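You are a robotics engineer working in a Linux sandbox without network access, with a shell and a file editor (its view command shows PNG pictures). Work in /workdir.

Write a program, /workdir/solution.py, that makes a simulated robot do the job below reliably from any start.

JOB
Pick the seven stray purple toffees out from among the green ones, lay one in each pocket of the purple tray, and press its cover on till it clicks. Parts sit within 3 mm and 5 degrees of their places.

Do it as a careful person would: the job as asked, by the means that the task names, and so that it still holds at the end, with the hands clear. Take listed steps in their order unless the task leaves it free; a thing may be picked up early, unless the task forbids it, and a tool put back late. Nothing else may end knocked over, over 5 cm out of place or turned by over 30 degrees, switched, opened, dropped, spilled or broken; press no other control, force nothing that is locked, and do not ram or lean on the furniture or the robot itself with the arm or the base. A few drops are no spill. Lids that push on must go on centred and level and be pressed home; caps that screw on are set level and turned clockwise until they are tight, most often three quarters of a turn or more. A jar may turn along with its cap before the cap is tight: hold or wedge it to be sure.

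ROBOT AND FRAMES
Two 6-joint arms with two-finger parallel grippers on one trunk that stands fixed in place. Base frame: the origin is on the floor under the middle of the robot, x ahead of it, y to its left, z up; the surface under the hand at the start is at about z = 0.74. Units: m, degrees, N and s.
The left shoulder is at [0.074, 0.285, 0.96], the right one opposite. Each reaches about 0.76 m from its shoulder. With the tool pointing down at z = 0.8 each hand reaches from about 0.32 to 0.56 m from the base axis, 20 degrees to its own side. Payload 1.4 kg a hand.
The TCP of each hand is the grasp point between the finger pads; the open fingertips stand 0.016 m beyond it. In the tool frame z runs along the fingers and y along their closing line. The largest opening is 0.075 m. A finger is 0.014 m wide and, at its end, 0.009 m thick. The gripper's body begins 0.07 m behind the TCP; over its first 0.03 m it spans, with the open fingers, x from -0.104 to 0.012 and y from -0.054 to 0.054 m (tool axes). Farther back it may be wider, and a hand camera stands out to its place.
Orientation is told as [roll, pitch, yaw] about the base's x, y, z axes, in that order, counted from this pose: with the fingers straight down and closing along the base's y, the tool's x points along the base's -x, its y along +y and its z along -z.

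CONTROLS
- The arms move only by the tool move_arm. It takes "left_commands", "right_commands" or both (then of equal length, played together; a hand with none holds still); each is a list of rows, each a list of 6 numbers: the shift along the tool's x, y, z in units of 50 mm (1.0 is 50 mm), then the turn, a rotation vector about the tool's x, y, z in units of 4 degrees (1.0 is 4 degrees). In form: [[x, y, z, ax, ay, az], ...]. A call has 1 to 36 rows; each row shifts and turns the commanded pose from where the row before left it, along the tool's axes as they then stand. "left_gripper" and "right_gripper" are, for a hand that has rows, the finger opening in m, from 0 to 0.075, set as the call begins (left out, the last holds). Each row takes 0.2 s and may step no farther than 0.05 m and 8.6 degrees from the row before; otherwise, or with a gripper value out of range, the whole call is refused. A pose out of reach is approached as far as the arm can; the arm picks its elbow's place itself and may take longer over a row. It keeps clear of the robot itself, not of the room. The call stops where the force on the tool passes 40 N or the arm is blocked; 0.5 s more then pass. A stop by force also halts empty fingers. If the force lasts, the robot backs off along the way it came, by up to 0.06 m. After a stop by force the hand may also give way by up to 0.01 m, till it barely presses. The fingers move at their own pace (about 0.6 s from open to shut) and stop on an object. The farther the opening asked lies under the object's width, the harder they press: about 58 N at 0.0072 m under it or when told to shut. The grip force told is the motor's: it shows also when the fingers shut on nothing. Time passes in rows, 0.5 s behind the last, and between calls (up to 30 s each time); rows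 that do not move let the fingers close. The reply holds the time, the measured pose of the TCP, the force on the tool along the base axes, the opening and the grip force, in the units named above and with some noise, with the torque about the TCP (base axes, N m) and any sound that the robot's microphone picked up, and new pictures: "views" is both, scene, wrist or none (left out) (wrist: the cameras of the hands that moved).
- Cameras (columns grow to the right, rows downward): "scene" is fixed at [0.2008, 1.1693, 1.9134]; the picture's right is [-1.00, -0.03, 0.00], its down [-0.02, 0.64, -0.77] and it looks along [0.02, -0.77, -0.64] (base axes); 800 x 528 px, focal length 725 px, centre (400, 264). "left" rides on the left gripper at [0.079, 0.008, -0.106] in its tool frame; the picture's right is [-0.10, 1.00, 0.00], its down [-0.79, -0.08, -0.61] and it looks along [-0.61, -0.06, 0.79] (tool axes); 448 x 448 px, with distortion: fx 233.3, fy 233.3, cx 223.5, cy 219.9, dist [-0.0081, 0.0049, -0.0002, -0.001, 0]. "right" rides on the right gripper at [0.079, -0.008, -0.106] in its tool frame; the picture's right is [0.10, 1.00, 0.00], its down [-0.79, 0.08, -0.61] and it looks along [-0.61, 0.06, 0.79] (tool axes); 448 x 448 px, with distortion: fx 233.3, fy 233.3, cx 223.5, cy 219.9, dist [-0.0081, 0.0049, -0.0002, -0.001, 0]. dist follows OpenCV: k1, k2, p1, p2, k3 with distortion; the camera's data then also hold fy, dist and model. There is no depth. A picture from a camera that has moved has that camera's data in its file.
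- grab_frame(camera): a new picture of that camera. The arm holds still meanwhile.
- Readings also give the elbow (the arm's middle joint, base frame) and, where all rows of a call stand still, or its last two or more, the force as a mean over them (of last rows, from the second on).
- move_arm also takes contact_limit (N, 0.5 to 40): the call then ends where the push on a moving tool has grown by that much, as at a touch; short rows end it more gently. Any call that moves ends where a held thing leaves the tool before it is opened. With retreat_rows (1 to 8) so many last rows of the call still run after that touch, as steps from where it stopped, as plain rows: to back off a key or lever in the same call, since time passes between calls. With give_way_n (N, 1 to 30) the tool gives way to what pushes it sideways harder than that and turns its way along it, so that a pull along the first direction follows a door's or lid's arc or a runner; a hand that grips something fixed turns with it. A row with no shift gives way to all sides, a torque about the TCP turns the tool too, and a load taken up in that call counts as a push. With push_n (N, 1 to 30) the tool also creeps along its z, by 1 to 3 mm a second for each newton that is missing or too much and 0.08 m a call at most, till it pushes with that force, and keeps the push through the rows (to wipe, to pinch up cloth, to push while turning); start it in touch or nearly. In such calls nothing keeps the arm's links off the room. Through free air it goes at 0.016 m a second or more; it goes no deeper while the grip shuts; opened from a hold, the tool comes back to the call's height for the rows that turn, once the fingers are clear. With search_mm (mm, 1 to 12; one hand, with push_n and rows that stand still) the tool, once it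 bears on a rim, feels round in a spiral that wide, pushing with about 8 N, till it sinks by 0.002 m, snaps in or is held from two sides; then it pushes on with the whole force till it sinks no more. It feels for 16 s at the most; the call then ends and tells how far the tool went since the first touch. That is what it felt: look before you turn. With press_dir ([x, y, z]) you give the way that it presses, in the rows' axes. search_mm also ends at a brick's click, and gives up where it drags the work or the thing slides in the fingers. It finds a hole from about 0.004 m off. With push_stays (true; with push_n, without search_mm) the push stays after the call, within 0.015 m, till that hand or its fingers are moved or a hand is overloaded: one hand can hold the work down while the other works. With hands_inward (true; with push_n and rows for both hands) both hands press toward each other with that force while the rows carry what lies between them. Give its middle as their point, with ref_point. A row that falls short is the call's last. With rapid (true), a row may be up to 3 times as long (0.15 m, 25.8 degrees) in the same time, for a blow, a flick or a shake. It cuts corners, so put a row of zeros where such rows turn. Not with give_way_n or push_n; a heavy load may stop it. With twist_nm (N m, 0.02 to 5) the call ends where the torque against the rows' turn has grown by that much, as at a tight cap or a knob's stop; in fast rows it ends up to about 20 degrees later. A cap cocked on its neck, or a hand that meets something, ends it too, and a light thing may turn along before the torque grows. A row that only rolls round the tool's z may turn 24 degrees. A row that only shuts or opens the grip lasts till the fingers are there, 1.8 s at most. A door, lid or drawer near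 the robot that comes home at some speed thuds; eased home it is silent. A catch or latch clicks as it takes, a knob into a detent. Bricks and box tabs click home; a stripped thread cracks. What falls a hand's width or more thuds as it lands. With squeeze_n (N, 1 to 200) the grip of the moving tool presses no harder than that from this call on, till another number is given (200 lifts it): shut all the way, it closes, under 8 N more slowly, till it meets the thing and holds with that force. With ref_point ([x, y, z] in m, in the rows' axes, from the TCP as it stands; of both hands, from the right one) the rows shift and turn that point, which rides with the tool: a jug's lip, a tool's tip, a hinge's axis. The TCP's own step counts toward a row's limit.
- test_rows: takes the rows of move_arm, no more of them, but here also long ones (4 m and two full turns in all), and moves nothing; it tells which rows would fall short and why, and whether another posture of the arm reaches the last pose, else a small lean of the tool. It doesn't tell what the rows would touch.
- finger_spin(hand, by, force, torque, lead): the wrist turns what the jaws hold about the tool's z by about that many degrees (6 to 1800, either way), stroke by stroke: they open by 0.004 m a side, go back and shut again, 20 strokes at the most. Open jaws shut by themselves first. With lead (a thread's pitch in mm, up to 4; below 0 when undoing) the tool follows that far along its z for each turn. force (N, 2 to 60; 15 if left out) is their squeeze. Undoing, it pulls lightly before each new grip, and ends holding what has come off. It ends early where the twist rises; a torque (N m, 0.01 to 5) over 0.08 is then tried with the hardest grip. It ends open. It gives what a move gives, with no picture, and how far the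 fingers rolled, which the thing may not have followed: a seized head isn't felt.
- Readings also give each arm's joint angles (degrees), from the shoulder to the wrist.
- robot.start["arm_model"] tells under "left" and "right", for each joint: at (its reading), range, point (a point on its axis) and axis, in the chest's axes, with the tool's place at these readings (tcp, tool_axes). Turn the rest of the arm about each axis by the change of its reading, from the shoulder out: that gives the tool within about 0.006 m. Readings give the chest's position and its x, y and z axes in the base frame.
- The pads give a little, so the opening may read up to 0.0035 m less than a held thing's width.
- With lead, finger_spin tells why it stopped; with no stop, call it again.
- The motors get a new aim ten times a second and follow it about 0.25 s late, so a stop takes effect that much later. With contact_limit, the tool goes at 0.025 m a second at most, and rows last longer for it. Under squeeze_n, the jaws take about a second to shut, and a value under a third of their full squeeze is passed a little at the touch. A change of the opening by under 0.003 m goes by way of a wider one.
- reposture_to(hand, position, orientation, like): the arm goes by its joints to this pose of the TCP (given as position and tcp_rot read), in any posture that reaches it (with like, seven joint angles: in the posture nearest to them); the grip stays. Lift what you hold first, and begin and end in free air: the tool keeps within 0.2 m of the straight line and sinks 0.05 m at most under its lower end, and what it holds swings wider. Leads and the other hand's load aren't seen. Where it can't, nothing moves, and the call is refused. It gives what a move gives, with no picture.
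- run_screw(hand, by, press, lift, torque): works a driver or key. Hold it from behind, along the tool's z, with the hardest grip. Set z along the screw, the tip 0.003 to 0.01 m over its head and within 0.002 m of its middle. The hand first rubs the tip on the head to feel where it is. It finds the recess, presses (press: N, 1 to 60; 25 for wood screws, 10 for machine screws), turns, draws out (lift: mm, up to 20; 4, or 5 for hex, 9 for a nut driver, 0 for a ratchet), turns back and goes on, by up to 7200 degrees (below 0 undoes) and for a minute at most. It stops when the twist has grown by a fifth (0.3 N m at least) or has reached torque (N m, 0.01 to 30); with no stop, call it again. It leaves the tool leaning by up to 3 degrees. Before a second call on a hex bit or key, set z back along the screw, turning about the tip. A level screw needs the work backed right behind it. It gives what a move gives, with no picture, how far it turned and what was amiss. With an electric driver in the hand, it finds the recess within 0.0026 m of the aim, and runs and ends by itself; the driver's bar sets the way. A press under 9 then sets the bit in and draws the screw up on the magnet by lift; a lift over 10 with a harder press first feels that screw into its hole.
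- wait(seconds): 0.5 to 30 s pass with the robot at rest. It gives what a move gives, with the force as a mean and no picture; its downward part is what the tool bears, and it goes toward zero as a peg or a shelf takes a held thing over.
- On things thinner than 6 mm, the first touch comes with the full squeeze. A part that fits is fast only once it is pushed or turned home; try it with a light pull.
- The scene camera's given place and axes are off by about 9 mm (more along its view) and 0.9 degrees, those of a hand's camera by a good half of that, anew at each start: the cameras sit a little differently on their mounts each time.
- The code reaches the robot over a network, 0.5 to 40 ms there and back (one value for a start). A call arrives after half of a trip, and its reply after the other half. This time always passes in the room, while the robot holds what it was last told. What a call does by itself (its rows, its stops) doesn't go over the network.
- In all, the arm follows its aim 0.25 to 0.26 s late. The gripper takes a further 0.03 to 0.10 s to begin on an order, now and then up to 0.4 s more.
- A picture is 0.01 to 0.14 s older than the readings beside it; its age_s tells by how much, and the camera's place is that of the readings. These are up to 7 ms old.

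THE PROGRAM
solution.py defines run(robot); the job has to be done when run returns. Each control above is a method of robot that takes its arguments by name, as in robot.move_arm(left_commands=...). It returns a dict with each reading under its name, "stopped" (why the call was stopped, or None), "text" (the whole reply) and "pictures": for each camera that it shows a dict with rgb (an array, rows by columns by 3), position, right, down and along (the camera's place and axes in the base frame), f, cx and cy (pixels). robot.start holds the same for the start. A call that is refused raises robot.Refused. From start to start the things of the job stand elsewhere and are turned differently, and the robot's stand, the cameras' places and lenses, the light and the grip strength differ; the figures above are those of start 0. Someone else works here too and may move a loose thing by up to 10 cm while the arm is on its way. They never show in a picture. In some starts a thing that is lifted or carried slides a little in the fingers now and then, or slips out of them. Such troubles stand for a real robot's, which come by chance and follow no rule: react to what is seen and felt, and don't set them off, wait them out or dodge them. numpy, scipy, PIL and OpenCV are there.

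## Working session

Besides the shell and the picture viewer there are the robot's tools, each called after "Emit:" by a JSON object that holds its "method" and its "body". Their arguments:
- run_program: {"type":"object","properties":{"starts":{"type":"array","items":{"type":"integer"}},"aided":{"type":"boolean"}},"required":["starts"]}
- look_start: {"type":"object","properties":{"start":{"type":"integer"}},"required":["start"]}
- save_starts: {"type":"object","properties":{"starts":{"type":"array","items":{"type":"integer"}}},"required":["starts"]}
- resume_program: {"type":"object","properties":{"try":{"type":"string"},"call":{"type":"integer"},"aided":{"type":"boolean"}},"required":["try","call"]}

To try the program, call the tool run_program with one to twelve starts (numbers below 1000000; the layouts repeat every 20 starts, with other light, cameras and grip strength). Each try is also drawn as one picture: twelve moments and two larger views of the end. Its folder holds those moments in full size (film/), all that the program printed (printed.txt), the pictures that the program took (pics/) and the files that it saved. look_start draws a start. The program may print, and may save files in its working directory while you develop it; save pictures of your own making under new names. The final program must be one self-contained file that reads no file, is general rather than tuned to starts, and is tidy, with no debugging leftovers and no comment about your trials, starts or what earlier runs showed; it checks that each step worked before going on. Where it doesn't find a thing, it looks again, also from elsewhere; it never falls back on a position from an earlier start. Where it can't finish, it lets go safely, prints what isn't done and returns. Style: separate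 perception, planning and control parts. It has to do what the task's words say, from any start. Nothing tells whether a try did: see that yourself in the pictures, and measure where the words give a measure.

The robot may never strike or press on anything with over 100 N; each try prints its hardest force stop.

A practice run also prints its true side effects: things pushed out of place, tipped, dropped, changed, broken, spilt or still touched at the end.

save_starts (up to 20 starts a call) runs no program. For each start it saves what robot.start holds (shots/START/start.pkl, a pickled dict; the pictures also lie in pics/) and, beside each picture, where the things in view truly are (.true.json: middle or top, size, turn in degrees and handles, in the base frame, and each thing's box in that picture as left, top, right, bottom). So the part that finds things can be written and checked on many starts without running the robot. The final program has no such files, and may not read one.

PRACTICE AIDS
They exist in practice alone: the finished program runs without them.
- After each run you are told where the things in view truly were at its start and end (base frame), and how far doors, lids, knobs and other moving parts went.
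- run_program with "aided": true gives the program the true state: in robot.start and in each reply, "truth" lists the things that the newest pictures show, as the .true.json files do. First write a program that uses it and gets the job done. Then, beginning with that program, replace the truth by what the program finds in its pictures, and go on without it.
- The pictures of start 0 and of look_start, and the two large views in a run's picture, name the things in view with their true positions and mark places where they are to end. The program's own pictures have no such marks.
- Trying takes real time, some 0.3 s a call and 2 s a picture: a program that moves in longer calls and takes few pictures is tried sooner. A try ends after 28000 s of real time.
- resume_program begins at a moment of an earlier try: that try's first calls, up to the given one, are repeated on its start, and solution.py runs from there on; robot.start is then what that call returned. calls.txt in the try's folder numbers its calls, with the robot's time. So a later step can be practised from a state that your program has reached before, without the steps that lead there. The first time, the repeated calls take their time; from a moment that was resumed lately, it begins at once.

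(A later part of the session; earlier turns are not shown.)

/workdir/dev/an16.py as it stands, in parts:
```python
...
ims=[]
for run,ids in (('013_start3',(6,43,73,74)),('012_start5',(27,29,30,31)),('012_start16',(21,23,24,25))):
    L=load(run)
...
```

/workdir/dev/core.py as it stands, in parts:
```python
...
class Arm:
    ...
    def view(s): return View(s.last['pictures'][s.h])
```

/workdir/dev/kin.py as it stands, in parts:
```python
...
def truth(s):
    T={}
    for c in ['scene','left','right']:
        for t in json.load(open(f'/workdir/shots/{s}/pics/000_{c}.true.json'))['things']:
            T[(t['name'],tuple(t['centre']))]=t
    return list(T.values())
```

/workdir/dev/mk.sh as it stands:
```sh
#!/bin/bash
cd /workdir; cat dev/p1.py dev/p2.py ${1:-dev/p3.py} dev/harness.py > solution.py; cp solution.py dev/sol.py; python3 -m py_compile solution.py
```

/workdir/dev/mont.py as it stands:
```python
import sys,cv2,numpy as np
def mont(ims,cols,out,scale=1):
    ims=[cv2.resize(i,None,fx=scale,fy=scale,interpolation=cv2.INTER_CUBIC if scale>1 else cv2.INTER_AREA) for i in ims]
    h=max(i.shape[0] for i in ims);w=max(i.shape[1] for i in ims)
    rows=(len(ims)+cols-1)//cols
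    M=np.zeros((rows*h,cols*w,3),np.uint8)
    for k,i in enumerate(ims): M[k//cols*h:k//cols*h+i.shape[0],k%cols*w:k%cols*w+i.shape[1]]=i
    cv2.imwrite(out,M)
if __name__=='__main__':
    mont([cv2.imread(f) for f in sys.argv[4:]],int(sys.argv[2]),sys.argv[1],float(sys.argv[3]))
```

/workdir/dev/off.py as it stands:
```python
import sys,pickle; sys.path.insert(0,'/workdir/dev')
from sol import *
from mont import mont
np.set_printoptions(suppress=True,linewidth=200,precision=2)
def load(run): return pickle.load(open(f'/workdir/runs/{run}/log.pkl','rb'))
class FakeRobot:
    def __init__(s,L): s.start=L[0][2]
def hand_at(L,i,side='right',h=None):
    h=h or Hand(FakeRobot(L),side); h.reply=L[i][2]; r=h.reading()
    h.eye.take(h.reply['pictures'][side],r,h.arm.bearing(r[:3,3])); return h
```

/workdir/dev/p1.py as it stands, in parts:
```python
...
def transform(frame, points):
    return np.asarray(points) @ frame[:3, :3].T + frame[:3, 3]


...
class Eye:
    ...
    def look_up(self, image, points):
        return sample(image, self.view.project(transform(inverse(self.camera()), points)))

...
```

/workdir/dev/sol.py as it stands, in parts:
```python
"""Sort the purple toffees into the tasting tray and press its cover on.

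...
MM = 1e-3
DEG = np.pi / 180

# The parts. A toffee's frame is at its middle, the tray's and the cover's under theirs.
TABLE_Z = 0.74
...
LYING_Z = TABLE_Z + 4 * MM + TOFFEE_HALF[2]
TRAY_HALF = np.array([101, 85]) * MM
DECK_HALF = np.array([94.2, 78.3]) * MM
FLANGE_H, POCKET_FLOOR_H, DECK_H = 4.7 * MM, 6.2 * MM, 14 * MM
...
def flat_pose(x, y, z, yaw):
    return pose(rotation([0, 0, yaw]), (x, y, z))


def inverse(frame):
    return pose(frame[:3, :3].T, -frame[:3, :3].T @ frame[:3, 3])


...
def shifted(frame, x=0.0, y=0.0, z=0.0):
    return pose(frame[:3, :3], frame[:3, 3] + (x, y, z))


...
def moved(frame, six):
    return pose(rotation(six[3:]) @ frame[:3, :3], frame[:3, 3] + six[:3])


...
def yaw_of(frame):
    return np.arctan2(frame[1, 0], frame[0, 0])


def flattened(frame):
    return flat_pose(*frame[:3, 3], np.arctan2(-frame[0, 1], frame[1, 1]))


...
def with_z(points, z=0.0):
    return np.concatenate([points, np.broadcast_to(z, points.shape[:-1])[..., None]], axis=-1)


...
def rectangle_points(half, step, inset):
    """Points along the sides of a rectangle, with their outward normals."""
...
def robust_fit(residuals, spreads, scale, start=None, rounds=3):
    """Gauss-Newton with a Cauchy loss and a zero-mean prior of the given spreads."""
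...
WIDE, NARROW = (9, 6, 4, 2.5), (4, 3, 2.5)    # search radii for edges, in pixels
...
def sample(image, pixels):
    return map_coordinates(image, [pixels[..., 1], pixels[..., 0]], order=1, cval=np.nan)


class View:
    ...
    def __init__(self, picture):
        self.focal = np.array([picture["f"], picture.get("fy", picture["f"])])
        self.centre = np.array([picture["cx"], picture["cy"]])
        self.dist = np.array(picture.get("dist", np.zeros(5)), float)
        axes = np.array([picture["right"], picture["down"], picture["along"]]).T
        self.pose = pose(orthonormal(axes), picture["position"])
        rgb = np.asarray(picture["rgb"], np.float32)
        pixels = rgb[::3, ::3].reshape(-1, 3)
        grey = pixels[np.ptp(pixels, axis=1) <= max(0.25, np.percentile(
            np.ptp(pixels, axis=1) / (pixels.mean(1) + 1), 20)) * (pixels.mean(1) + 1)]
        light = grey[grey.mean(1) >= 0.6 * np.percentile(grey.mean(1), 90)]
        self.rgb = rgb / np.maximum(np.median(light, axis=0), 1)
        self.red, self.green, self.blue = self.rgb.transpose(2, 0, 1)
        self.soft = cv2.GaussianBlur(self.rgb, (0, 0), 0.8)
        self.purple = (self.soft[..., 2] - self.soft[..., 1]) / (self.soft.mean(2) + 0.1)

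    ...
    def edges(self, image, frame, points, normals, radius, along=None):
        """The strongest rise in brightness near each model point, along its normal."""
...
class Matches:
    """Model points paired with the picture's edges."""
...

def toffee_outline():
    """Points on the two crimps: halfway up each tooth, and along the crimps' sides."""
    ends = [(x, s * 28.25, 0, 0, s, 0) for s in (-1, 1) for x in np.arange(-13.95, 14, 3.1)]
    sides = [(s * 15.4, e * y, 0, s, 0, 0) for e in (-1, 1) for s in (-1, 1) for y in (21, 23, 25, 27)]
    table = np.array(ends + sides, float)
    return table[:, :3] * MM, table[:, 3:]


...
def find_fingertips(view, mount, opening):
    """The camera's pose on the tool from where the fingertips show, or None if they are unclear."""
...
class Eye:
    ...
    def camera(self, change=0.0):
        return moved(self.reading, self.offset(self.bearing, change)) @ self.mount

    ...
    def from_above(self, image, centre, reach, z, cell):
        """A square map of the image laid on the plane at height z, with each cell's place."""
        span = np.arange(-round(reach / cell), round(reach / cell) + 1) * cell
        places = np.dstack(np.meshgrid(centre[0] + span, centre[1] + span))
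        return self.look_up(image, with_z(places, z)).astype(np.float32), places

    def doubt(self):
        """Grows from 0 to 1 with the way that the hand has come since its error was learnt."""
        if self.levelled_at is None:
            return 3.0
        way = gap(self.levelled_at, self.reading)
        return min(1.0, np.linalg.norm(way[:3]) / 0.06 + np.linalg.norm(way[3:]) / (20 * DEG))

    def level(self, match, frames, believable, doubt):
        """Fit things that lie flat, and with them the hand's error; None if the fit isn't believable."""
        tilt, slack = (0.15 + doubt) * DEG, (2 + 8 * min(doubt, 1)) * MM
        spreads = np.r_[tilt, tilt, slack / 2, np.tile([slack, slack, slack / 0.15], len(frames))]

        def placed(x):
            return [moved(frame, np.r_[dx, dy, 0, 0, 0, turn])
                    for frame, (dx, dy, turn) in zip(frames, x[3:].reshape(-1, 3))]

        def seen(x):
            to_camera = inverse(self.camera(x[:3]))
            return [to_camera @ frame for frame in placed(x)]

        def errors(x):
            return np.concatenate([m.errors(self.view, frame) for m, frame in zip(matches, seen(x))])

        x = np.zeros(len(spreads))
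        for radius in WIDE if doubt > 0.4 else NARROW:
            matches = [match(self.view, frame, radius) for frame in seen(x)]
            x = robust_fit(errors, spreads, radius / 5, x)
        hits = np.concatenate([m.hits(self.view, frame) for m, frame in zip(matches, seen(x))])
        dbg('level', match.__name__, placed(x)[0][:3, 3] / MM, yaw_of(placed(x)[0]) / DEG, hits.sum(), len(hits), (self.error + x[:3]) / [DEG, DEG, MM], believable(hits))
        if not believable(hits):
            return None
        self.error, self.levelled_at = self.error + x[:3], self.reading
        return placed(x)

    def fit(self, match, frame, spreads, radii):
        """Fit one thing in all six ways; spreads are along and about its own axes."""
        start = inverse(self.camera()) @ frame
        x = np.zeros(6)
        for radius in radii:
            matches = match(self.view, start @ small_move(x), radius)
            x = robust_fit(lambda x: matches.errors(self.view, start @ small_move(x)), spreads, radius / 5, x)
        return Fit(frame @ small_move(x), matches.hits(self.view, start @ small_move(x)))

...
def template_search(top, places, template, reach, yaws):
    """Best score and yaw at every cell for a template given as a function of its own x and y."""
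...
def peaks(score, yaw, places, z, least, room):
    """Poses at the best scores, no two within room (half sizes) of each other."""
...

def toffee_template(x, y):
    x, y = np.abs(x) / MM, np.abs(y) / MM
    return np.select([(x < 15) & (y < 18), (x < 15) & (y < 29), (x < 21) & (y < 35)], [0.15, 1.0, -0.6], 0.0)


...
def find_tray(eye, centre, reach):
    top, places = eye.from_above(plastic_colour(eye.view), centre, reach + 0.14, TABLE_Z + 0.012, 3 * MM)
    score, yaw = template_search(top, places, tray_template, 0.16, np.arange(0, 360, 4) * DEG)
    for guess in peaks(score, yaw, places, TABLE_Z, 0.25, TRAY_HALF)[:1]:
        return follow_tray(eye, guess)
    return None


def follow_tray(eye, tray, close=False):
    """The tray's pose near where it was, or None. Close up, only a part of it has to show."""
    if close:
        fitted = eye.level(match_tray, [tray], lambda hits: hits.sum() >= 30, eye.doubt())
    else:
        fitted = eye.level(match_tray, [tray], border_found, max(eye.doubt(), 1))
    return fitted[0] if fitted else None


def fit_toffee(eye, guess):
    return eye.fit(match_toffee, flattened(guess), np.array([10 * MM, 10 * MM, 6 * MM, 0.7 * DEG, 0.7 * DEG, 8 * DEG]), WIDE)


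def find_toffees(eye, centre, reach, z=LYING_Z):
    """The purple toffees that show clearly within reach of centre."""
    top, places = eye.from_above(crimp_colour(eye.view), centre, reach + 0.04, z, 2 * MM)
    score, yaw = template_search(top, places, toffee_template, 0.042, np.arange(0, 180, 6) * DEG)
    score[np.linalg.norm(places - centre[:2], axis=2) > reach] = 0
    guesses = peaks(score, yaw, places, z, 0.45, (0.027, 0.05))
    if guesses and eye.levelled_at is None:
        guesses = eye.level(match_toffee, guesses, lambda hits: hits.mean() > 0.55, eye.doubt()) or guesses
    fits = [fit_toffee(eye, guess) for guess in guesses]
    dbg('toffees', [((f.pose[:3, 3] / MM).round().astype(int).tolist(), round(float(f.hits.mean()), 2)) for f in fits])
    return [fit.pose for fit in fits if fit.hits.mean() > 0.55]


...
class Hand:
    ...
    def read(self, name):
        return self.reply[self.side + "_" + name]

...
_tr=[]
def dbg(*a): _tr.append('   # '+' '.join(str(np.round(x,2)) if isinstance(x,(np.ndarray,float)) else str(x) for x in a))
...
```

```bash
cd /workdir/dev && cat > ed.py <<'EOF'
class Ed:
    def __init__(s,f): s.f='/workdir/dev/'+f; s.s=open(s.f).read()
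    def rep(s,a,b,all=False):
        assert a in s.s,a
        s.s=s.s.replace(a,b) if all else s.s.replace(a,b,1)
    def between(s,a,b,new):
        i=s.s.index(a);j=s.s.index(b,i) if b else len(s.s)
        s.s=s.s[:i]+new+s.s[j:]
    def before(s,a,new): s.rep(a,new+a)
    def save(s): open(s.f,'w').write(s.s)
EOF
python3 - <<'EOF'
from ed import Ed
e=Ed('p1.py')
e.rep("TRAY_HALF = np.array([101, 85]) * MM\n","""BIN_HALF, BIN_WALL = np.array([160, 135]) * MM, 4 * MM
BIN_RIM_PROFILE = np.array([(-135, -27), (35, 50)]) * MM    # height over y: the front is lower
TRAY_HALF = np.array([101, 85]) * MM
""")
e.rep("A toffee's frame is at its middle, the tray's and the cover's under theirs.","A toffee's frame is at its middle, those of the others lie under theirs.")
e.rep("        self.purple = (self","        self.tint = self.soft[..., 1:].min(2) - self.soft[..., 0]\n        self.purple = (self")
e.before("def toffee_outline():",'''BIN_BORDER, BIN_BORDER_OUT = rectangle_points(BIN_HALF, 8 * MM, 15 * MM)


def match_bin(view, frame, radius):
    """Where the tint of the bin's clear walls ends: at the rim, or at the foot of a wall seen from outside."""
    from_inside = BIN_BORDER_OUT @ inverse(frame)[:2, 3] < np.abs(BIN_BORDER_OUT) @ BIN_HALF
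    points = with_z(BIN_BORDER, np.interp(BIN_BORDER[:, 1], *BIN_RIM_PROFILE) * from_inside)
    pixels, normals, rise = view.edges(-view.tint, frame, points, with_z(BIN_BORDER_OUT), radius)
    both_sides = pixels + np.array([-2.5, 2.5])[:, None, None] * normals
    inside, outside = sample(view.tint, both_sides)
    good = (rise > 0.01) & (inside - outside > 0.015) & (outside > -0.06) & (sample(view.green, both_sides) > 0.45).all(0)
    return Matches((points, pixels, normals, good))


''')
e.between("    def level(self, match","    def fit(self",'''    def level(self, things, believable, doubt):
        """Fit things (match, pose) that lie flat, and the hand's error with them; None if it isn't believable."""
        tilt, slack = (0.15 + doubt) * DEG, (2 + 8 * min(doubt, 1)) * MM
        spreads = np.r_[tilt, tilt, slack / 2, np.tile([slack, slack, slack / 0.15], len(things))]

        def placed(x):
            return [moved(frame, np.r_[dx, dy, 0, 0, 0, turn])
                    for (_, frame), (dx, dy, turn) in zip(things, x[3:].reshape(-1, 3))]

        def seen(x):
            to_camera = inverse(self.camera(x[:3]))
            return [to_camera @ frame for frame in placed(x)]

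        def errors(x):
            return np.concatenate([m.errors(self.view, frame) for m, frame in zip(matches, seen(x))])

        x = np.zeros(len(spreads))
        for radius in WIDE if doubt > 0.4 else NARROW:
            matches = [match(self.view, frame, radius) for (match, _), frame in zip(things, seen(x))]
            x = robust_fit(errors, spreads, radius / 5, x)
        hits = matches[0].hits(self.view, seen(x)[0])
        dbg('level', things[0][0].__name__, len(things), placed(x)[0][:3, 3] / MM, yaw_of(placed(x)[0]) / DEG, hits.sum(), len(hits), (self.error + x[:3]) / [DEG, DEG, MM], believable(hits))
        if not believable(hits):
            return None
        self.error, self.levelled_at = self.error + x[:3], self.reading
        return placed(x)[0]

''')
e.between("    if close:\n        fitted","def fit_toffee",'''    if close:
        return eye.level([(match_tray, tray)], lambda hits: hits.sum() >= 30, eye.doubt())
    return eye.level([(match_tray, tray)], border_found, max(eye.doubt(), 1))


def find_bin(eye, guess, reach, turn, toffees):
    """The bin's pose near the guess, or None. The eye is levelled on it and on the toffees that lie in it."""
    lying = [toffee for toffee in toffees if toffee[2, 3] < LYING_Z + 10 * MM]
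    if lying:
        eye.error[2] += LYING_Z - np.median([toffee[2, 3] for toffee in lying])
    wall = np.where(eye.view.soft[..., 1] > 0.45, np.clip(eye.view.tint, -0.02, 0.06) / 0.04, 0)
    top, places = eye.from_above(wall, guess[:3, 3], reach + 0.22, TABLE_Z + 45 * MM, 4 * MM)
    score, yaw = template_search(top, places, bin_template, 0.23, yaw_of(guess) + np.arange(-turn, turn + DEG, 2 * DEG))
    away = np.linalg.norm(places - guess[:2, 3], axis=2)
    score = np.where(away < reach, score - 0.03 * (away / reach + np.abs(yaw - yaw_of(guess)) / turn), 0)
    dbg('bin score', score.max())
    for found in peaks(score, yaw, places, TABLE_Z, 0.02, BIN_HALF)[:1]:
        things = [(match_toffee, shifted(flattened(toffee), z=LYING_Z - toffee[2, 3])) for toffee in lying]
        return eye.level([(match_bin, found)] + things, lambda hits: hits.sum() >= 12, max(eye.doubt(), 1))
    return None


''')
e.before("def toffee_template",'''def bin_template(x, y):
    beyond = np.maximum(np.abs(x) - BIN_HALF[0], np.abs(y) - BIN_HALF[1])
    return -np.sign(beyond) * (np.abs(beyond) < 12 * MM) * np.where(beyond > 0, 0.92, 1)


''')
e.rep("""    if guesses and eye.levelled_at is None:
        guesses = eye.level(match_toffee, guesses, lambda hits: hits.mean() > 0.55, eye.doubt()) or guesses
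""","")
e.save()
EOF
cd .. && dev/mk.sh && cd dev && cat > an20.py <<'EOF'
from off import *
from kin import truth
import sol,time
for run,s,ids in (('013_start3',3,(6,7,8,9,24,43,58,73,10,25,44,59,74)),('012_start5',5,range(27,32)),('012_start16',16,range(21,26))):
  for fresh in (0,1):
    L=load(run);h=hand_at(L,2);e=h.eye;e.mount=find_fingertips(e.view,e.mount,h.read('width'))
    T=truth(s);b=[t for t in T if 'bin' in t['name']][0];B=flat_pose(*b['centre'][:2],.74,b['yaw']*DEG)
    TF=[flat_pose(*t['centre'],t['yaw']*DEG) for t in T if t['name']=='purple toffee']
    hand_at(L,4,h=h);find_tray(e,(.28,-.33),.2);err0=e.error.copy();lv=e.levelled_at;last=None
    for i in ids:
        hand_at(L,i,h=h);e.error,e.levelled_at=(np.zeros(3),None) if fresh else (err0.copy(),lv);t0=time.time()
        F=find_toffees(e,B[:3,3],.22);sol._tr.clear()
        if last is None: f=find_bin(e,flat_pose(.33,0.03,.74,-90*DEG),.15,45*DEG,F)
        else: f=find_bin(e,last,.035,10*DEG,F)
        tr=' '.join(sol._tr).replace('   #','').replace('level match_bin','')
        if f is None: print(s,i,'NONE',tr);continue
        last=f if last is None else last;F=find_toffees(e,B[:3,3],.22)
        d=[]
        for t in F:
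            l=(inverse(f)@t)[:3,3];d.append(min([l-(inverse(B)@u)[:3,3] for u in TF],key=np.linalg.norm)/MM)
        print(s,i,fresh,tr,'| rel',np.mean(d,0).round(1) if d else '',np.abs(d).max().round(1) if d else '','%.1fs'%(time.time()-t0))
EOF
python3 an20.py
```

```text
3 6 0  bin score 0.38   5 [344.03 -41.66 740.  ] -90.06 64 136 [-2.56 -4.76 -3.65] True | rel [ 0.   0.9 -2.4] 3.0 1.5s
3 7 0  bin score 0.41   3 [339.78 -40.54 740.  ] -89.6 48 136 [-2.75 -4.58 -0.74] True | rel [-0.7  1.7 -3.2] 3.6 1.0s
3 8 0  bin score 0.52   7 [354.37 -29.77 740.  ] -90.4 74 136 [-2.17 -4.68 -3.96] True | rel [-2.9  0.7 -2.7] 6.2 1.5s
3 9 0  bin score 0.29   5 [361.08 -43.39 740.  ] -93.62 40 136 [-3.24 -6.64 -4.19] True | rel [-1.1 -9.6  0.5] 17.0 1.2s
3 24 0  bin score 0.25   5 [348.38 -30.82 740.  ] -90.04 39 136 [-2.32 -4.79 -2.85] True | rel [-2.4  0.6 -1.8] 4.6 1.3s
3 43 0  bin score 0.28   5 [340.92 -45.5  740.  ] -90.03 41 136 [-2.27 -5.23 -3.64] True | rel [-0.1  1.5 -1.1] 3.0 1.2s
3 58 0  bin score 0.22   4 [341.15 -37.51 740.  ] -90.58 29 136 [-2.12 -5.27 -3.75] True | rel [-0.5  1.1 -1. ] 2.3 1.3s
3 73 0  bin score 0.34   3 [347.2   -7.12 740.  ] -91.58 43 136 [-0.33 -5.28  0.95] True | rel [17.1 -2.6  3.9] 17.4 1.0s
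3 10 0  bin score 0.32   4 [348.54 -45.6  740.  ] -90.25 49 136 [-1.1  -5.27 -6.81] True | rel [ 0.2 -0.1  0.5] 2.2 0.9s
3 25 0  bin score 0.38   4 [363.78 -32.97 740.  ] -90.89 43 136 [-2.48 -6.08 -3.3 ] True | rel [-3.  -9.6  4.7] 10.7 1.0s
3 44 0  bin score 0.28   5 [343.5 -46.  740. ] -89.94 31 136 [-1.47 -5.94 -7.02] True | rel [ 0.6  0.9 -0.1] 2.2 1.1s
3 59 0  bin score 0.3   3 [343.13 -38.23 740.  ] -90.22 38 136 [-2.35 -5.26 -7.52] True | rel [-0.4  0.8 -0.8] 1.4 1.0s
3 74 0  bin score 0.19   2 [352.23 -26.65 740.  ] -90.62 28 136 [-2.33 -4.18  1.13] True | rel [-0.1 -0.6  0.1] 0.6 0.8s
3 6 1  bin score 0.45   5 [342.04 -40.46 740.  ] -90.07 61 136 [-2.12 -4.26 -2.33] True | rel [ 1.4  1.2 -2.1] 3.7 1.3s
3 7 1  bin score 0.36   3 [341.93 -34.22 740.  ] -90.3 46 136 [-1.71 -4.23  7.58] True | rel [ 3.8 -4.2  3.3] 5.4 1.0s
3 8 1  bin score 0.56   6 [351.94 -29.13 740.  ] -90.5 75 136 [-1.83 -3.92 -3.23] True | rel [-3.   0.9 -2.1] 7.0 1.5s
3 9 1  bin score 0.47   5 [345.92 -41.39 740.  ] -89.87 70 136 [-2.39 -4.63 -2.8 ] True | rel [-0.4  0.9 -1. ] 2.8 1.3s
3 24 1  bin score 0.28   5 [347.91 -30.87 740.  ] -90.03 39 136 [-2.2  -4.54 -2.49] True | rel [-2.5  0.7 -1.5] 4.8 1.1s
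3 43 1  bin score 0.39   5 [340.74 -45.65 740.  ] -90.07 41 136 [-2.28 -5.05 -3.4 ] True | rel [-0.1  1.6 -1. ] 3.2 1.1s
3 58 1  bin score 0.23   4 [341.85 -36.14 740.  ] -90.7 27 136 [-2.03 -5.23 -2.88] True | rel [ 0.7  0.3 -0.3] 1.7 0.9s
3 73 1  bin score 0.31   4 [344.49 -26.9  740.  ] -90.33 46 136 [-2.02 -4.84 -1.71] True | rel [ 0.5  0.2 -1.1] 1.6 1.2s
3 10 1  bin score 0.31   4 [347.93 -45.63 740.  ] -90.18 48 136 [-0.8  -5.08 -5.94] True | rel [-0.   0.3  0.4] 1.2 1.1s
3 25 1  bin score 0.45   4 [353.51 -31.92 740.  ] -90.93 35 136 [-2.07 -5.09 -7.96] True | rel [-1.8 -0.7 -0.5] 3.9 1.1s
3 44 1  bin score 0.28   5 [343.24 -45.84 740.  ] -89.98 31 136 [-1.42 -5.84 -6.55] True | rel [0.8 1.  0.2] 2.3 1.3s
3 59 1  bin score 0.33   3 [342.48 -37.78 740.  ] -90.2 38 136 [-2.18 -5.   -7.25] True | rel [ 0.1  1.1 -0.9] 1.8 0.9s
3 74 1  bin score 0.22   2 [349.82 -40.21 740.  ] -89.37 28 136 [-5.11 -1.09 -1.  ] True | rel [-6.9 -0.5  0.3] 6.9 0.9s
5 27 0  bin score 0.53   5 [321.11  65.5  740.  ] -83.53 51 136 [-1.83 -2.68 -3.53] True | rel [ 0.1 -1.1  0.5] 2.1 1.5s
5 28 0  bin score 0.3   7 [321.71  64.83 740.  ] -83.08 43 136 [-1.9  -2.21 -3.28] True | rel [-0.5 -0.9 -0.2] 3.9 1.5s
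5 29 0  bin score 0.41   7 [321.98  68.39 740.  ] -83.24 36 136 [-1.53 -1.52 -3.06] True | rel [ 1.7 -0.5  0.2] 3.2 1.5s
5 30 0  bin score 0.29   5 [325.92  66.8  740.  ] -83.3 33 136 [-1.51 -1.61 -3.06] True | rel [ 1.8 -0.5  0.8] 2.5 1.2s
5 31 0  bin score 0.19   5 [327.76  60.85 740.  ] -84.16 27 136 [-1.75 -2.36 -5.39] True | rel [-2.1 -0.6  0.2] 4.5 1.2s
5 27 1  bin score 0.51   5 [320.61  65.26 740.  ] -83.45 51 136 [-1.77 -2.54 -3.38] True | rel [-0.  -0.8  0.4] 2.1 1.5s
5 28 1  bin score 0.25   6 [319.92  64.6  740.  ] -83.05 44 136 [-1.65 -1.85 -3.28] True | rel [-0.5  0.2 -0.5] 4.0 1.4s
5 29 1  bin score 0.43   7 [320.98  68.87 740.  ] -83.22 35 136 [-1.37 -1.32 -3.22] True | rel [ 2.3 -0.1  0.1] 3.8 1.6s
5 30 1  bin score 0.36   5 [326.11  67.53 740.  ] -83.27 34 136 [-1.52 -1.54 -2.63] True | rel [ 2.6 -0.9  1.3] 3.4 1.3s
5 31 1  bin score 0.2   4 [326.17  62.76 740.  ] -84.39 28 136 [-1.32 -2.13 -5.11] True | rel [-0.2 -0.1  0.7] 3.0 1.0s
16 21 0  bin score 0.4   6 [309.46  33.2  740.  ] -88.89 55 136 [ 0.08  1.77 -4.91] True | rel [ 0.2 -0.  -0.2] 1.5 1.5s
16 22 0  bin score 0.32   6 [305.85  33.4  740.  ] -88.67 37 136 [ 0.19  1.42 -4.55] True | rel [ 0.3 -0.3  0.5] 3.0 1.1s
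16 23 0  bin score 0.33   6 [305.08  34.38 740.  ] -88.65 35 136 [ 0.61  1.25 -5.93] True | rel [2.7 0.2 0.7] 4.4 1.1s
16 24 0  bin score 0.31   5 [303.32  31.92 740.  ] -88.65 32 136 [ 0.47  1.24 -5.84] True | rel [-0.4  0.   0.1] 1.2 1.1s
16 25 0  bin score 0.33   6 [303.49  31.3  740.  ] -89.17 41 136 [ 0.21  1.36 -6.37] True | rel [-1.3  1.2 -0.1] 2.8 1.2s
16 21 1  bin score 0.4   6 [309.57  33.2  740.  ] -88.9 55 136 [ 0.05  1.75 -4.94] True | rel [ 0.2 -0.1 -0.2] 1.5 1.4s
16 22 1  bin score 0.29   6 [306.33  33.07 740.  ] -88.6 37 136 [ 0.07  1.42 -4.36] True | rel [ 0.  -0.5  0.4] 2.6 1.3s
16 23 1  bin score 0.32   6 [306.47  32.97 740.  ] -88.23 35 136 [ 0.1   1.56 -4.25] True | rel [ 1.6 -1.   1. ] 2.2 1.3s
16 24 1  bin score 0.28   5 [303.68  31.81 740.  ] -88.59 33 136 [ 0.37  1.27 -5.64] True | rel [-0.5 -0.2  0.1] 1.1 1.3s
16 25 1  bin score 0.32   6 [304.51  31.17 740.  ] -88.96 41 136 [ 0.02  1.42 -5.94] True | rel [-1.1  0.4  0.4] 2.2 1.5s
```

```bash
cd /workdir/dev && python3 - <<'EOF'
from ed import Ed
e=Ed('p1.py')
e.between("def match_bin","def toffee_outline",'''def bin_outline(eye):
    """Where the tint of the bin's clear walls ends: at the rim, or at the foot of a wall seen from outside."""
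    from_inside = BIN_BORDER_OUT @ eye[:2] < np.abs(BIN_BORDER_OUT) @ BIN_HALF
    return with_z(BIN_BORDER, np.interp(BIN_BORDER[:, 1], *BIN_RIM_PROFILE) * from_inside)


def match_bin(view, frame, radius):
    points = bin_outline(inverse(frame)[:3, 3])
    pixels, normals, rise = view.edges(-view.tint, frame, points, with_z(BIN_BORDER_OUT), radius)
    both_sides = pixels + np.array([-2.5, 2.5])[:, None, None] * normals
    inside, outside = sample(view.tint, both_sides)
    good = (rise > 0.01) & (inside - outside > 0.015) & (outside > -0.06) & (sample(view.green, both_sides) > 0.45).all(0)
    return Matches((points, pixels, normals, good))


''')
e.between("def bin_template","def toffee_template","")
e.between("def find_bin","def fit_toffee",'''def search_bin(eye, guess, reach, turn, step):
    """The pose on a grid round the guess at which the bin's outline best divides tinted from clear."""
    tint = np.where((eye.view.soft[..., 1] > 0.45) & (eye.view.tint > -0.06), eye.view.tint, np.nan)
    outline = bin_outline((inverse(guess) @ eye.camera())[:3, 3])[::2]
    pairs = outline + np.array([-0.7, 0.7])[:, None, None] * step * with_z(BIN_BORDER_OUT[::2])
    span = np.linspace(-reach, reach, 2 * round(reach / step) + 1)
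    shifts = np.array(list(product(span, span, (0,))))
    found = []
    for yaw in np.linspace(-turn, turn, 2 * round(turn * 0.2 / step) + 1):
        turned = guess @ flat_pose(0, 0, 0, yaw)
        inside, outside = eye.look_up(tint, transform(turned, pairs)[:, None] + shifts[:, None])
        score = np.nansum(np.clip((inside - outside) / 0.04, -1, 1), axis=1) - np.linalg.norm(shifts, axis=1) / reach
        found.append((score.max(), shifted(turned, *shifts[score.argmax()])))
    dbg('bin score', max(f[0] for f in found))
    return max(found, key=lambda scored: scored[0])[1]


def find_bin(eye, guess, reach, turn, toffees):
    """The bin's pose near the guess, or None. The eye is levelled on it and on the toffees that lie in it."""
    lying = [toffee for toffee in toffees if toffee[2, 3] < LYING_Z + 10 * MM]
    if lying:
        eye.error[2] += LYING_Z - np.median([toffee[2, 3] for toffee in lying])
    things = [(match_toffee, shifted(flattened(toffee), z=LYING_Z - toffee[2, 3])) for toffee in lying]
    guess = search_bin(eye, search_bin(eye, guess, reach, turn, 10 * MM), 12 * MM, 4 * DEG, 4 * MM)
    return eye.level([(match_bin, guess)] + things, lambda hits: hits.sum() >= 12, max(eye.doubt(), 1))


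''')
e.save()
EOF
cd .. && dev/mk.sh && cd dev && python3 an20.py
```

```text
3 6 0  bin score 26.08  bin score 27.78   5 [344.01 -41.68 740.  ] -90.06 64 136 [-2.56 -4.75 -3.64] True | rel [ 0.   0.9 -2.4] 3.0 1.8s
3 7 0  bin score 20.29  bin score 19.92   3 [339.57 -40.48 740.  ] -89.62 48 136 [-2.7  -4.56 -0.72] True | rel [-0.7  1.7 -3.2] 3.7 0.7s
3 8 0  bin score 33.86  bin score 31.63   7 [354.31 -29.73 740.  ] -90.4 74 136 [-2.15 -4.67 -3.98] True | rel [-3.   0.7 -2.7] 6.3 1.1s
3 9 0  bin score 20.99  bin score 31.14   5 [345.67 -28.08 740.  ] -89.87 63 136 [-2.2  -4.55 -2.09] True | rel [12.8  0.9 -0.5] 13.7 0.9s
3 24 0  bin score 16.83  bin score 19.29   5 [348.25 -30.81 740.  ] -90.05 39 136 [-2.3  -4.76 -2.86] True | rel [-2.4  0.6 -1.8] 4.6 0.9s
3 43 0  bin score 17.02  bin score 19.79   5 [340.89 -45.49 740.  ] -90.04 41 136 [-2.27 -5.22 -3.61] True | rel [-0.1  1.5 -1.1] 3.1 0.9s
3 58 0  bin score 12.48  bin score 14.25   4 [340.92 -37.41 740.  ] -90.65 29 136 [-2.05 -5.26 -3.78] True | rel [-0.5  1.2 -1.1] 2.3 0.8s
3 73 0  bin score 19.39  bin score 22.93   3 [345.   -27.17 740.  ] -90.28 46 136 [-2.24 -5.09 -1.54] True | rel [ 0.5  0.2 -1.1] 1.4 0.8s
3 10 0  bin score 22.3  bin score 21.09   4 [348.52 -45.6  740.  ] -90.24 49 136 [-1.09 -5.27 -6.78] True | rel [ 0.2 -0.1  0.5] 2.2 0.8s
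3 25 0  bin score 18.1  bin score 19.69   4 [353.31 -31.58 740.  ] -91.11 39 136 [-2.27 -5.57 -9.59] True | rel [-1.4 -0.  -1.4] 3.3 0.8s
3 44 0  bin score 15.0  bin score 14.55   5 [343.5  -46.01 740.  ] -89.94 31 136 [-1.47 -5.93 -7.02] True | rel [ 0.6  0.9 -0.1] 2.2 1.1s
3 59 0  bin score 18.63  bin score 17.31   3 [343.08 -38.18 740.  ] -90.22 38 136 [-2.33 -5.24 -7.5 ] True | rel [-0.4  0.8 -0.8] 1.4 0.9s
3 74 0  bin score 10.83  bin score 9.34   2 [352.21 -26.16 740.  ] -90.65 28 136 [-2.21 -4.24  1.08] True | rel [ 0.2 -0.5 -0. ] 0.5 0.6s
3 6 1  bin score 25.41  bin score 26.63   5 [339.27 -24.49 740.  ] -90.0 63 136 [-1.46 -3.63 -0.51] True | rel [17.4  1.6 -1.5] 19.1 1.9s
3 7 1  bin score 18.04  bin score 15.5   3 [341.58 -34.06 740.  ] -90.35 46 136 [-1.62 -4.22  7.63] True | rel [ 3.8 -4.2  3.3] 5.3 1.0s
3 8 1  bin score 36.77  bin score 35.19   6 [351.76 -29.06 740.  ] -90.51 75 136 [-1.8  -3.86 -3.21] True | rel [-3.   0.9 -2. ] 7.1 1.5s
3 9 1  bin score 20.6  bin score 21.76   5 [344.71 -28.22 740.  ] -89.85 63 136 [-1.68 -4.1   0.14] True | rel [12.5  1.   0.7] 13.6 0.9s
3 24 1  bin score 16.81  bin score 17.27   5 [347.83 -30.86 740.  ] -90.04 39 136 [-2.18 -4.51 -2.48] True | rel [-2.5  0.7 -1.5] 4.8 1.4s
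3 43 1  bin score 16.25  bin score 14.78   5 [340.72 -45.66 740.  ] -90.08 41 136 [-2.28 -5.04 -3.37] True | rel [-0.1  1.6 -1. ] 3.2 1.0s
3 58 1  bin score 14.02  bin score 11.91   4 [340.58 -37.06 740.  ] -90.72 29 136 [-1.93 -5.22 -3.74] True | rel [-0.3  1.4 -1.1] 2.6 1.0s
3 73 1  bin score 20.6  bin score 20.16   4 [344.47 -26.82 740.  ] -90.35 46 136 [-2.   -4.86 -1.76] True | rel [ 0.6  0.2 -1. ] 1.6 0.8s
3 10 1  bin score 18.3  bin score 16.01   4 [347.94 -45.64 740.  ] -90.19 48 136 [-0.8  -5.08 -5.94] True | rel [-0.1  0.3  0.4] 1.2 0.8s
3 25 1  bin score 19.5  bin score 19.93   4 [352.71 -31.65 740.  ] -91.08 39 136 [-2.2  -5.35 -9.34] True | rel [-1.5  0.4 -1.5] 3.5 0.7s
3 44 1  bin score 15.21  bin score 15.67   5 [343.2  -45.91 740.  ] -89.99 31 136 [-1.42 -5.8  -6.53] True | rel [0.8 1.  0.2] 2.3 0.8s
3 59 1  bin score 18.47  bin score 12.16   3 [342.35 -37.65 740.  ] -90.2 38 136 [-2.15 -4.94 -7.18] True | rel [ 0.3  1.2 -0.9] 1.9 0.7s
3 74 1  bin score 10.66  bin score 10.86   2 [347.35  -7.18 740.  ] -89.71 22 136 [-2.71  1.   -0.37] True | rel [24.5 -1.9  0.2] 24.5 0.6s
5 27 0  bin score 26.79  bin score 27.22   5 [320.92  65.47 740.  ] -83.51 51 136 [-1.82 -2.65 -3.54] True | rel [ 0.1 -0.9  0.4] 2.0 2.2s
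5 28 0  bin score 20.8  bin score 21.36   7 [320.99  64.73 740.  ] -83.07 43 136 [-1.82 -2.07 -3.32] True | rel [-0.4 -0.2 -0.3] 3.6 1.3s
5 29 0  bin score 16.03  bin score 16.51   7 [322.01  65.49 740.  ] -83.08 37 136 [-1.67 -1.4  -3.1 ] True | rel [-0.9 -0.3 -0.1] 2.3 1.7s
5 30 0  bin score 16.38  bin score 15.77   5 [323.69  66.41 740.  ] -83.74 32 136 [-0.99 -1.79 -4.88] True | rel [1.4 1.1 0.2] 3.1 1.3s
5 31 0  bin score 11.75  bin score 12.48   5 [327.65  60.91 740.  ] -84.17 26 136 [-1.75 -2.38 -5.48] True | rel [-2.  -0.5  0.1] 4.5 1.4s
5 27 1  bin score 25.75  bin score 24.59   5 [320.47  65.23 740.  ] -83.43 51 136 [-1.76 -2.52 -3.39] True | rel [-0.  -0.7  0.3] 2.1 2.4s
5 28 1  bin score 18.48  bin score 20.56   6 [319.8  64.6 740. ] -83.05 44 136 [-1.63 -1.83 -3.3 ] True | rel [-0.5  0.3 -0.5] 3.9 1.4s
5 29 1  bin score 14.47  bin score 20.71   7 [320.98  67.07 740.  ] -83.1 35 136 [-1.46 -1.2  -3.13] True | rel [ 0.7  0.  -0. ] 2.1 1.5s
5 30 1  bin score 13.5  bin score 13.83   5 [326.12  67.79 740.  ] -83.29 36 136 [-1.51 -1.57 -2.62] True | rel [ 2.5 -0.7  0.7] 3.4 1.1s
5 31 1  bin score 12.85  bin score 12.9   4 [326.08  62.28 740.  ] -84.46 28 136 [-1.34 -2.23 -5.41] True | rel [-0.7  0.1  0.5] 3.7 0.8s
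16 21 0  bin score 26.09  bin score 26.67   6 [309.44  33.27 740.  ] -88.91 55 136 [ 0.09  1.76 -4.94] True | rel [ 0.2 -0.  -0.2] 1.6 1.8s
16 22 0  bin score 15.72  bin score 18.42   6 [305.77  33.36 740.  ] -88.66 37 136 [ 0.2   1.44 -4.55] True | rel [ 0.2 -0.2  0.4] 3.0 1.1s
16 23 0  bin score 15.74  bin score 16.44   6 [305.05  34.53 740.  ] -88.67 35 136 [ 0.63  1.24 -5.94] True | rel [2.8 0.3 0.7] 4.5 0.9s
16 24 0  bin score 18.03  bin score 16.28   5 [303.27  31.78 740.  ] -88.66 33 136 [ 0.47  1.24 -5.9 ] True | rel [-0.6  0.1 -0. ] 1.3 0.8s
16 25 0  bin score 17.86  bin score 21.0   6 [303.3   31.22 740.  ] -89.19 41 136 [ 0.24  1.37 -6.46] True | rel [-1.3  1.3 -0.1] 2.9 1.0s
16 21 1  bin score 26.9  bin score 27.56   6 [309.54  33.23 740.  ] -88.91 55 136 [ 0.06  1.75 -4.95] True | rel [ 0.2 -0.1 -0.2] 1.6 1.6s
16 22 1  bin score 15.98  bin score 17.69   6 [306.15  33.07 740.  ] -88.59 37 136 [ 0.1   1.45 -4.39] True | rel [ 0.1 -0.4  0.4] 2.7 1.0s
16 23 1  bin score 18.4  bin score 15.73   6 [305.21  34.26 740.  ] -88.62 36 136 [ 0.56  1.26 -5.83] True | rel [2.6 0.2 0.7] 4.2 1.0s
16 24 1  bin score 22.53  bin score 15.34   5 [303.63  31.77 740.  ] -88.59 33 136 [ 0.37  1.27 -5.67] True | rel [-0.5 -0.2  0. ] 1.2 1.1s
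16 25 1  bin score 19.04  bin score 18.37   6 [303.94  31.17 740.  ] -89.07 41 136 [ 0.12  1.39 -6.2 ] True | rel [-1.2  0.9  0.1] 2.5 1.1s
```

```bash
cd /workdir; wc -l dev/p1.py dev/p2.py dev/p3.py dev/harness.py 2>/dev/null; ls dev; cat dev/mk.sh
```

```text
  702 dev/p1.py
  318 dev/p2.py
  412 dev/p3.py
   27 dev/harness.py
 1459 total
__pycache__
an10.py
an11.py
an12.py
an13.py
an14.py
an15.py
an16.py
an17.py
an18.py
an19.py
an20.py
an3.py
an6.py
an9.py
base.py
core.py
e1.py
e10.py
e11.py
e2.py
e3.py
e4.py
e5.py
e6.py
e7.py
e8.py
e9.py
ed.py
fit0.py
harness.py
kin.py
mk.sh
mont.py
off.py
p1.py
p1_old.py
p1_v1.py
p2.py
p2_old.py
p2_v1.py
p3.py
p3_v1.py
plan20.py
reach.py
rect.py
show.py
sol.py
tips.py
#!/bin/bash
cd /workdir; cat dev/p1.py dev/p2.py ${1:-dev/p3.py} dev/harness.py > solution.py; cp solution.py dev/sol.py; python3 -m py_compile solution.py
```

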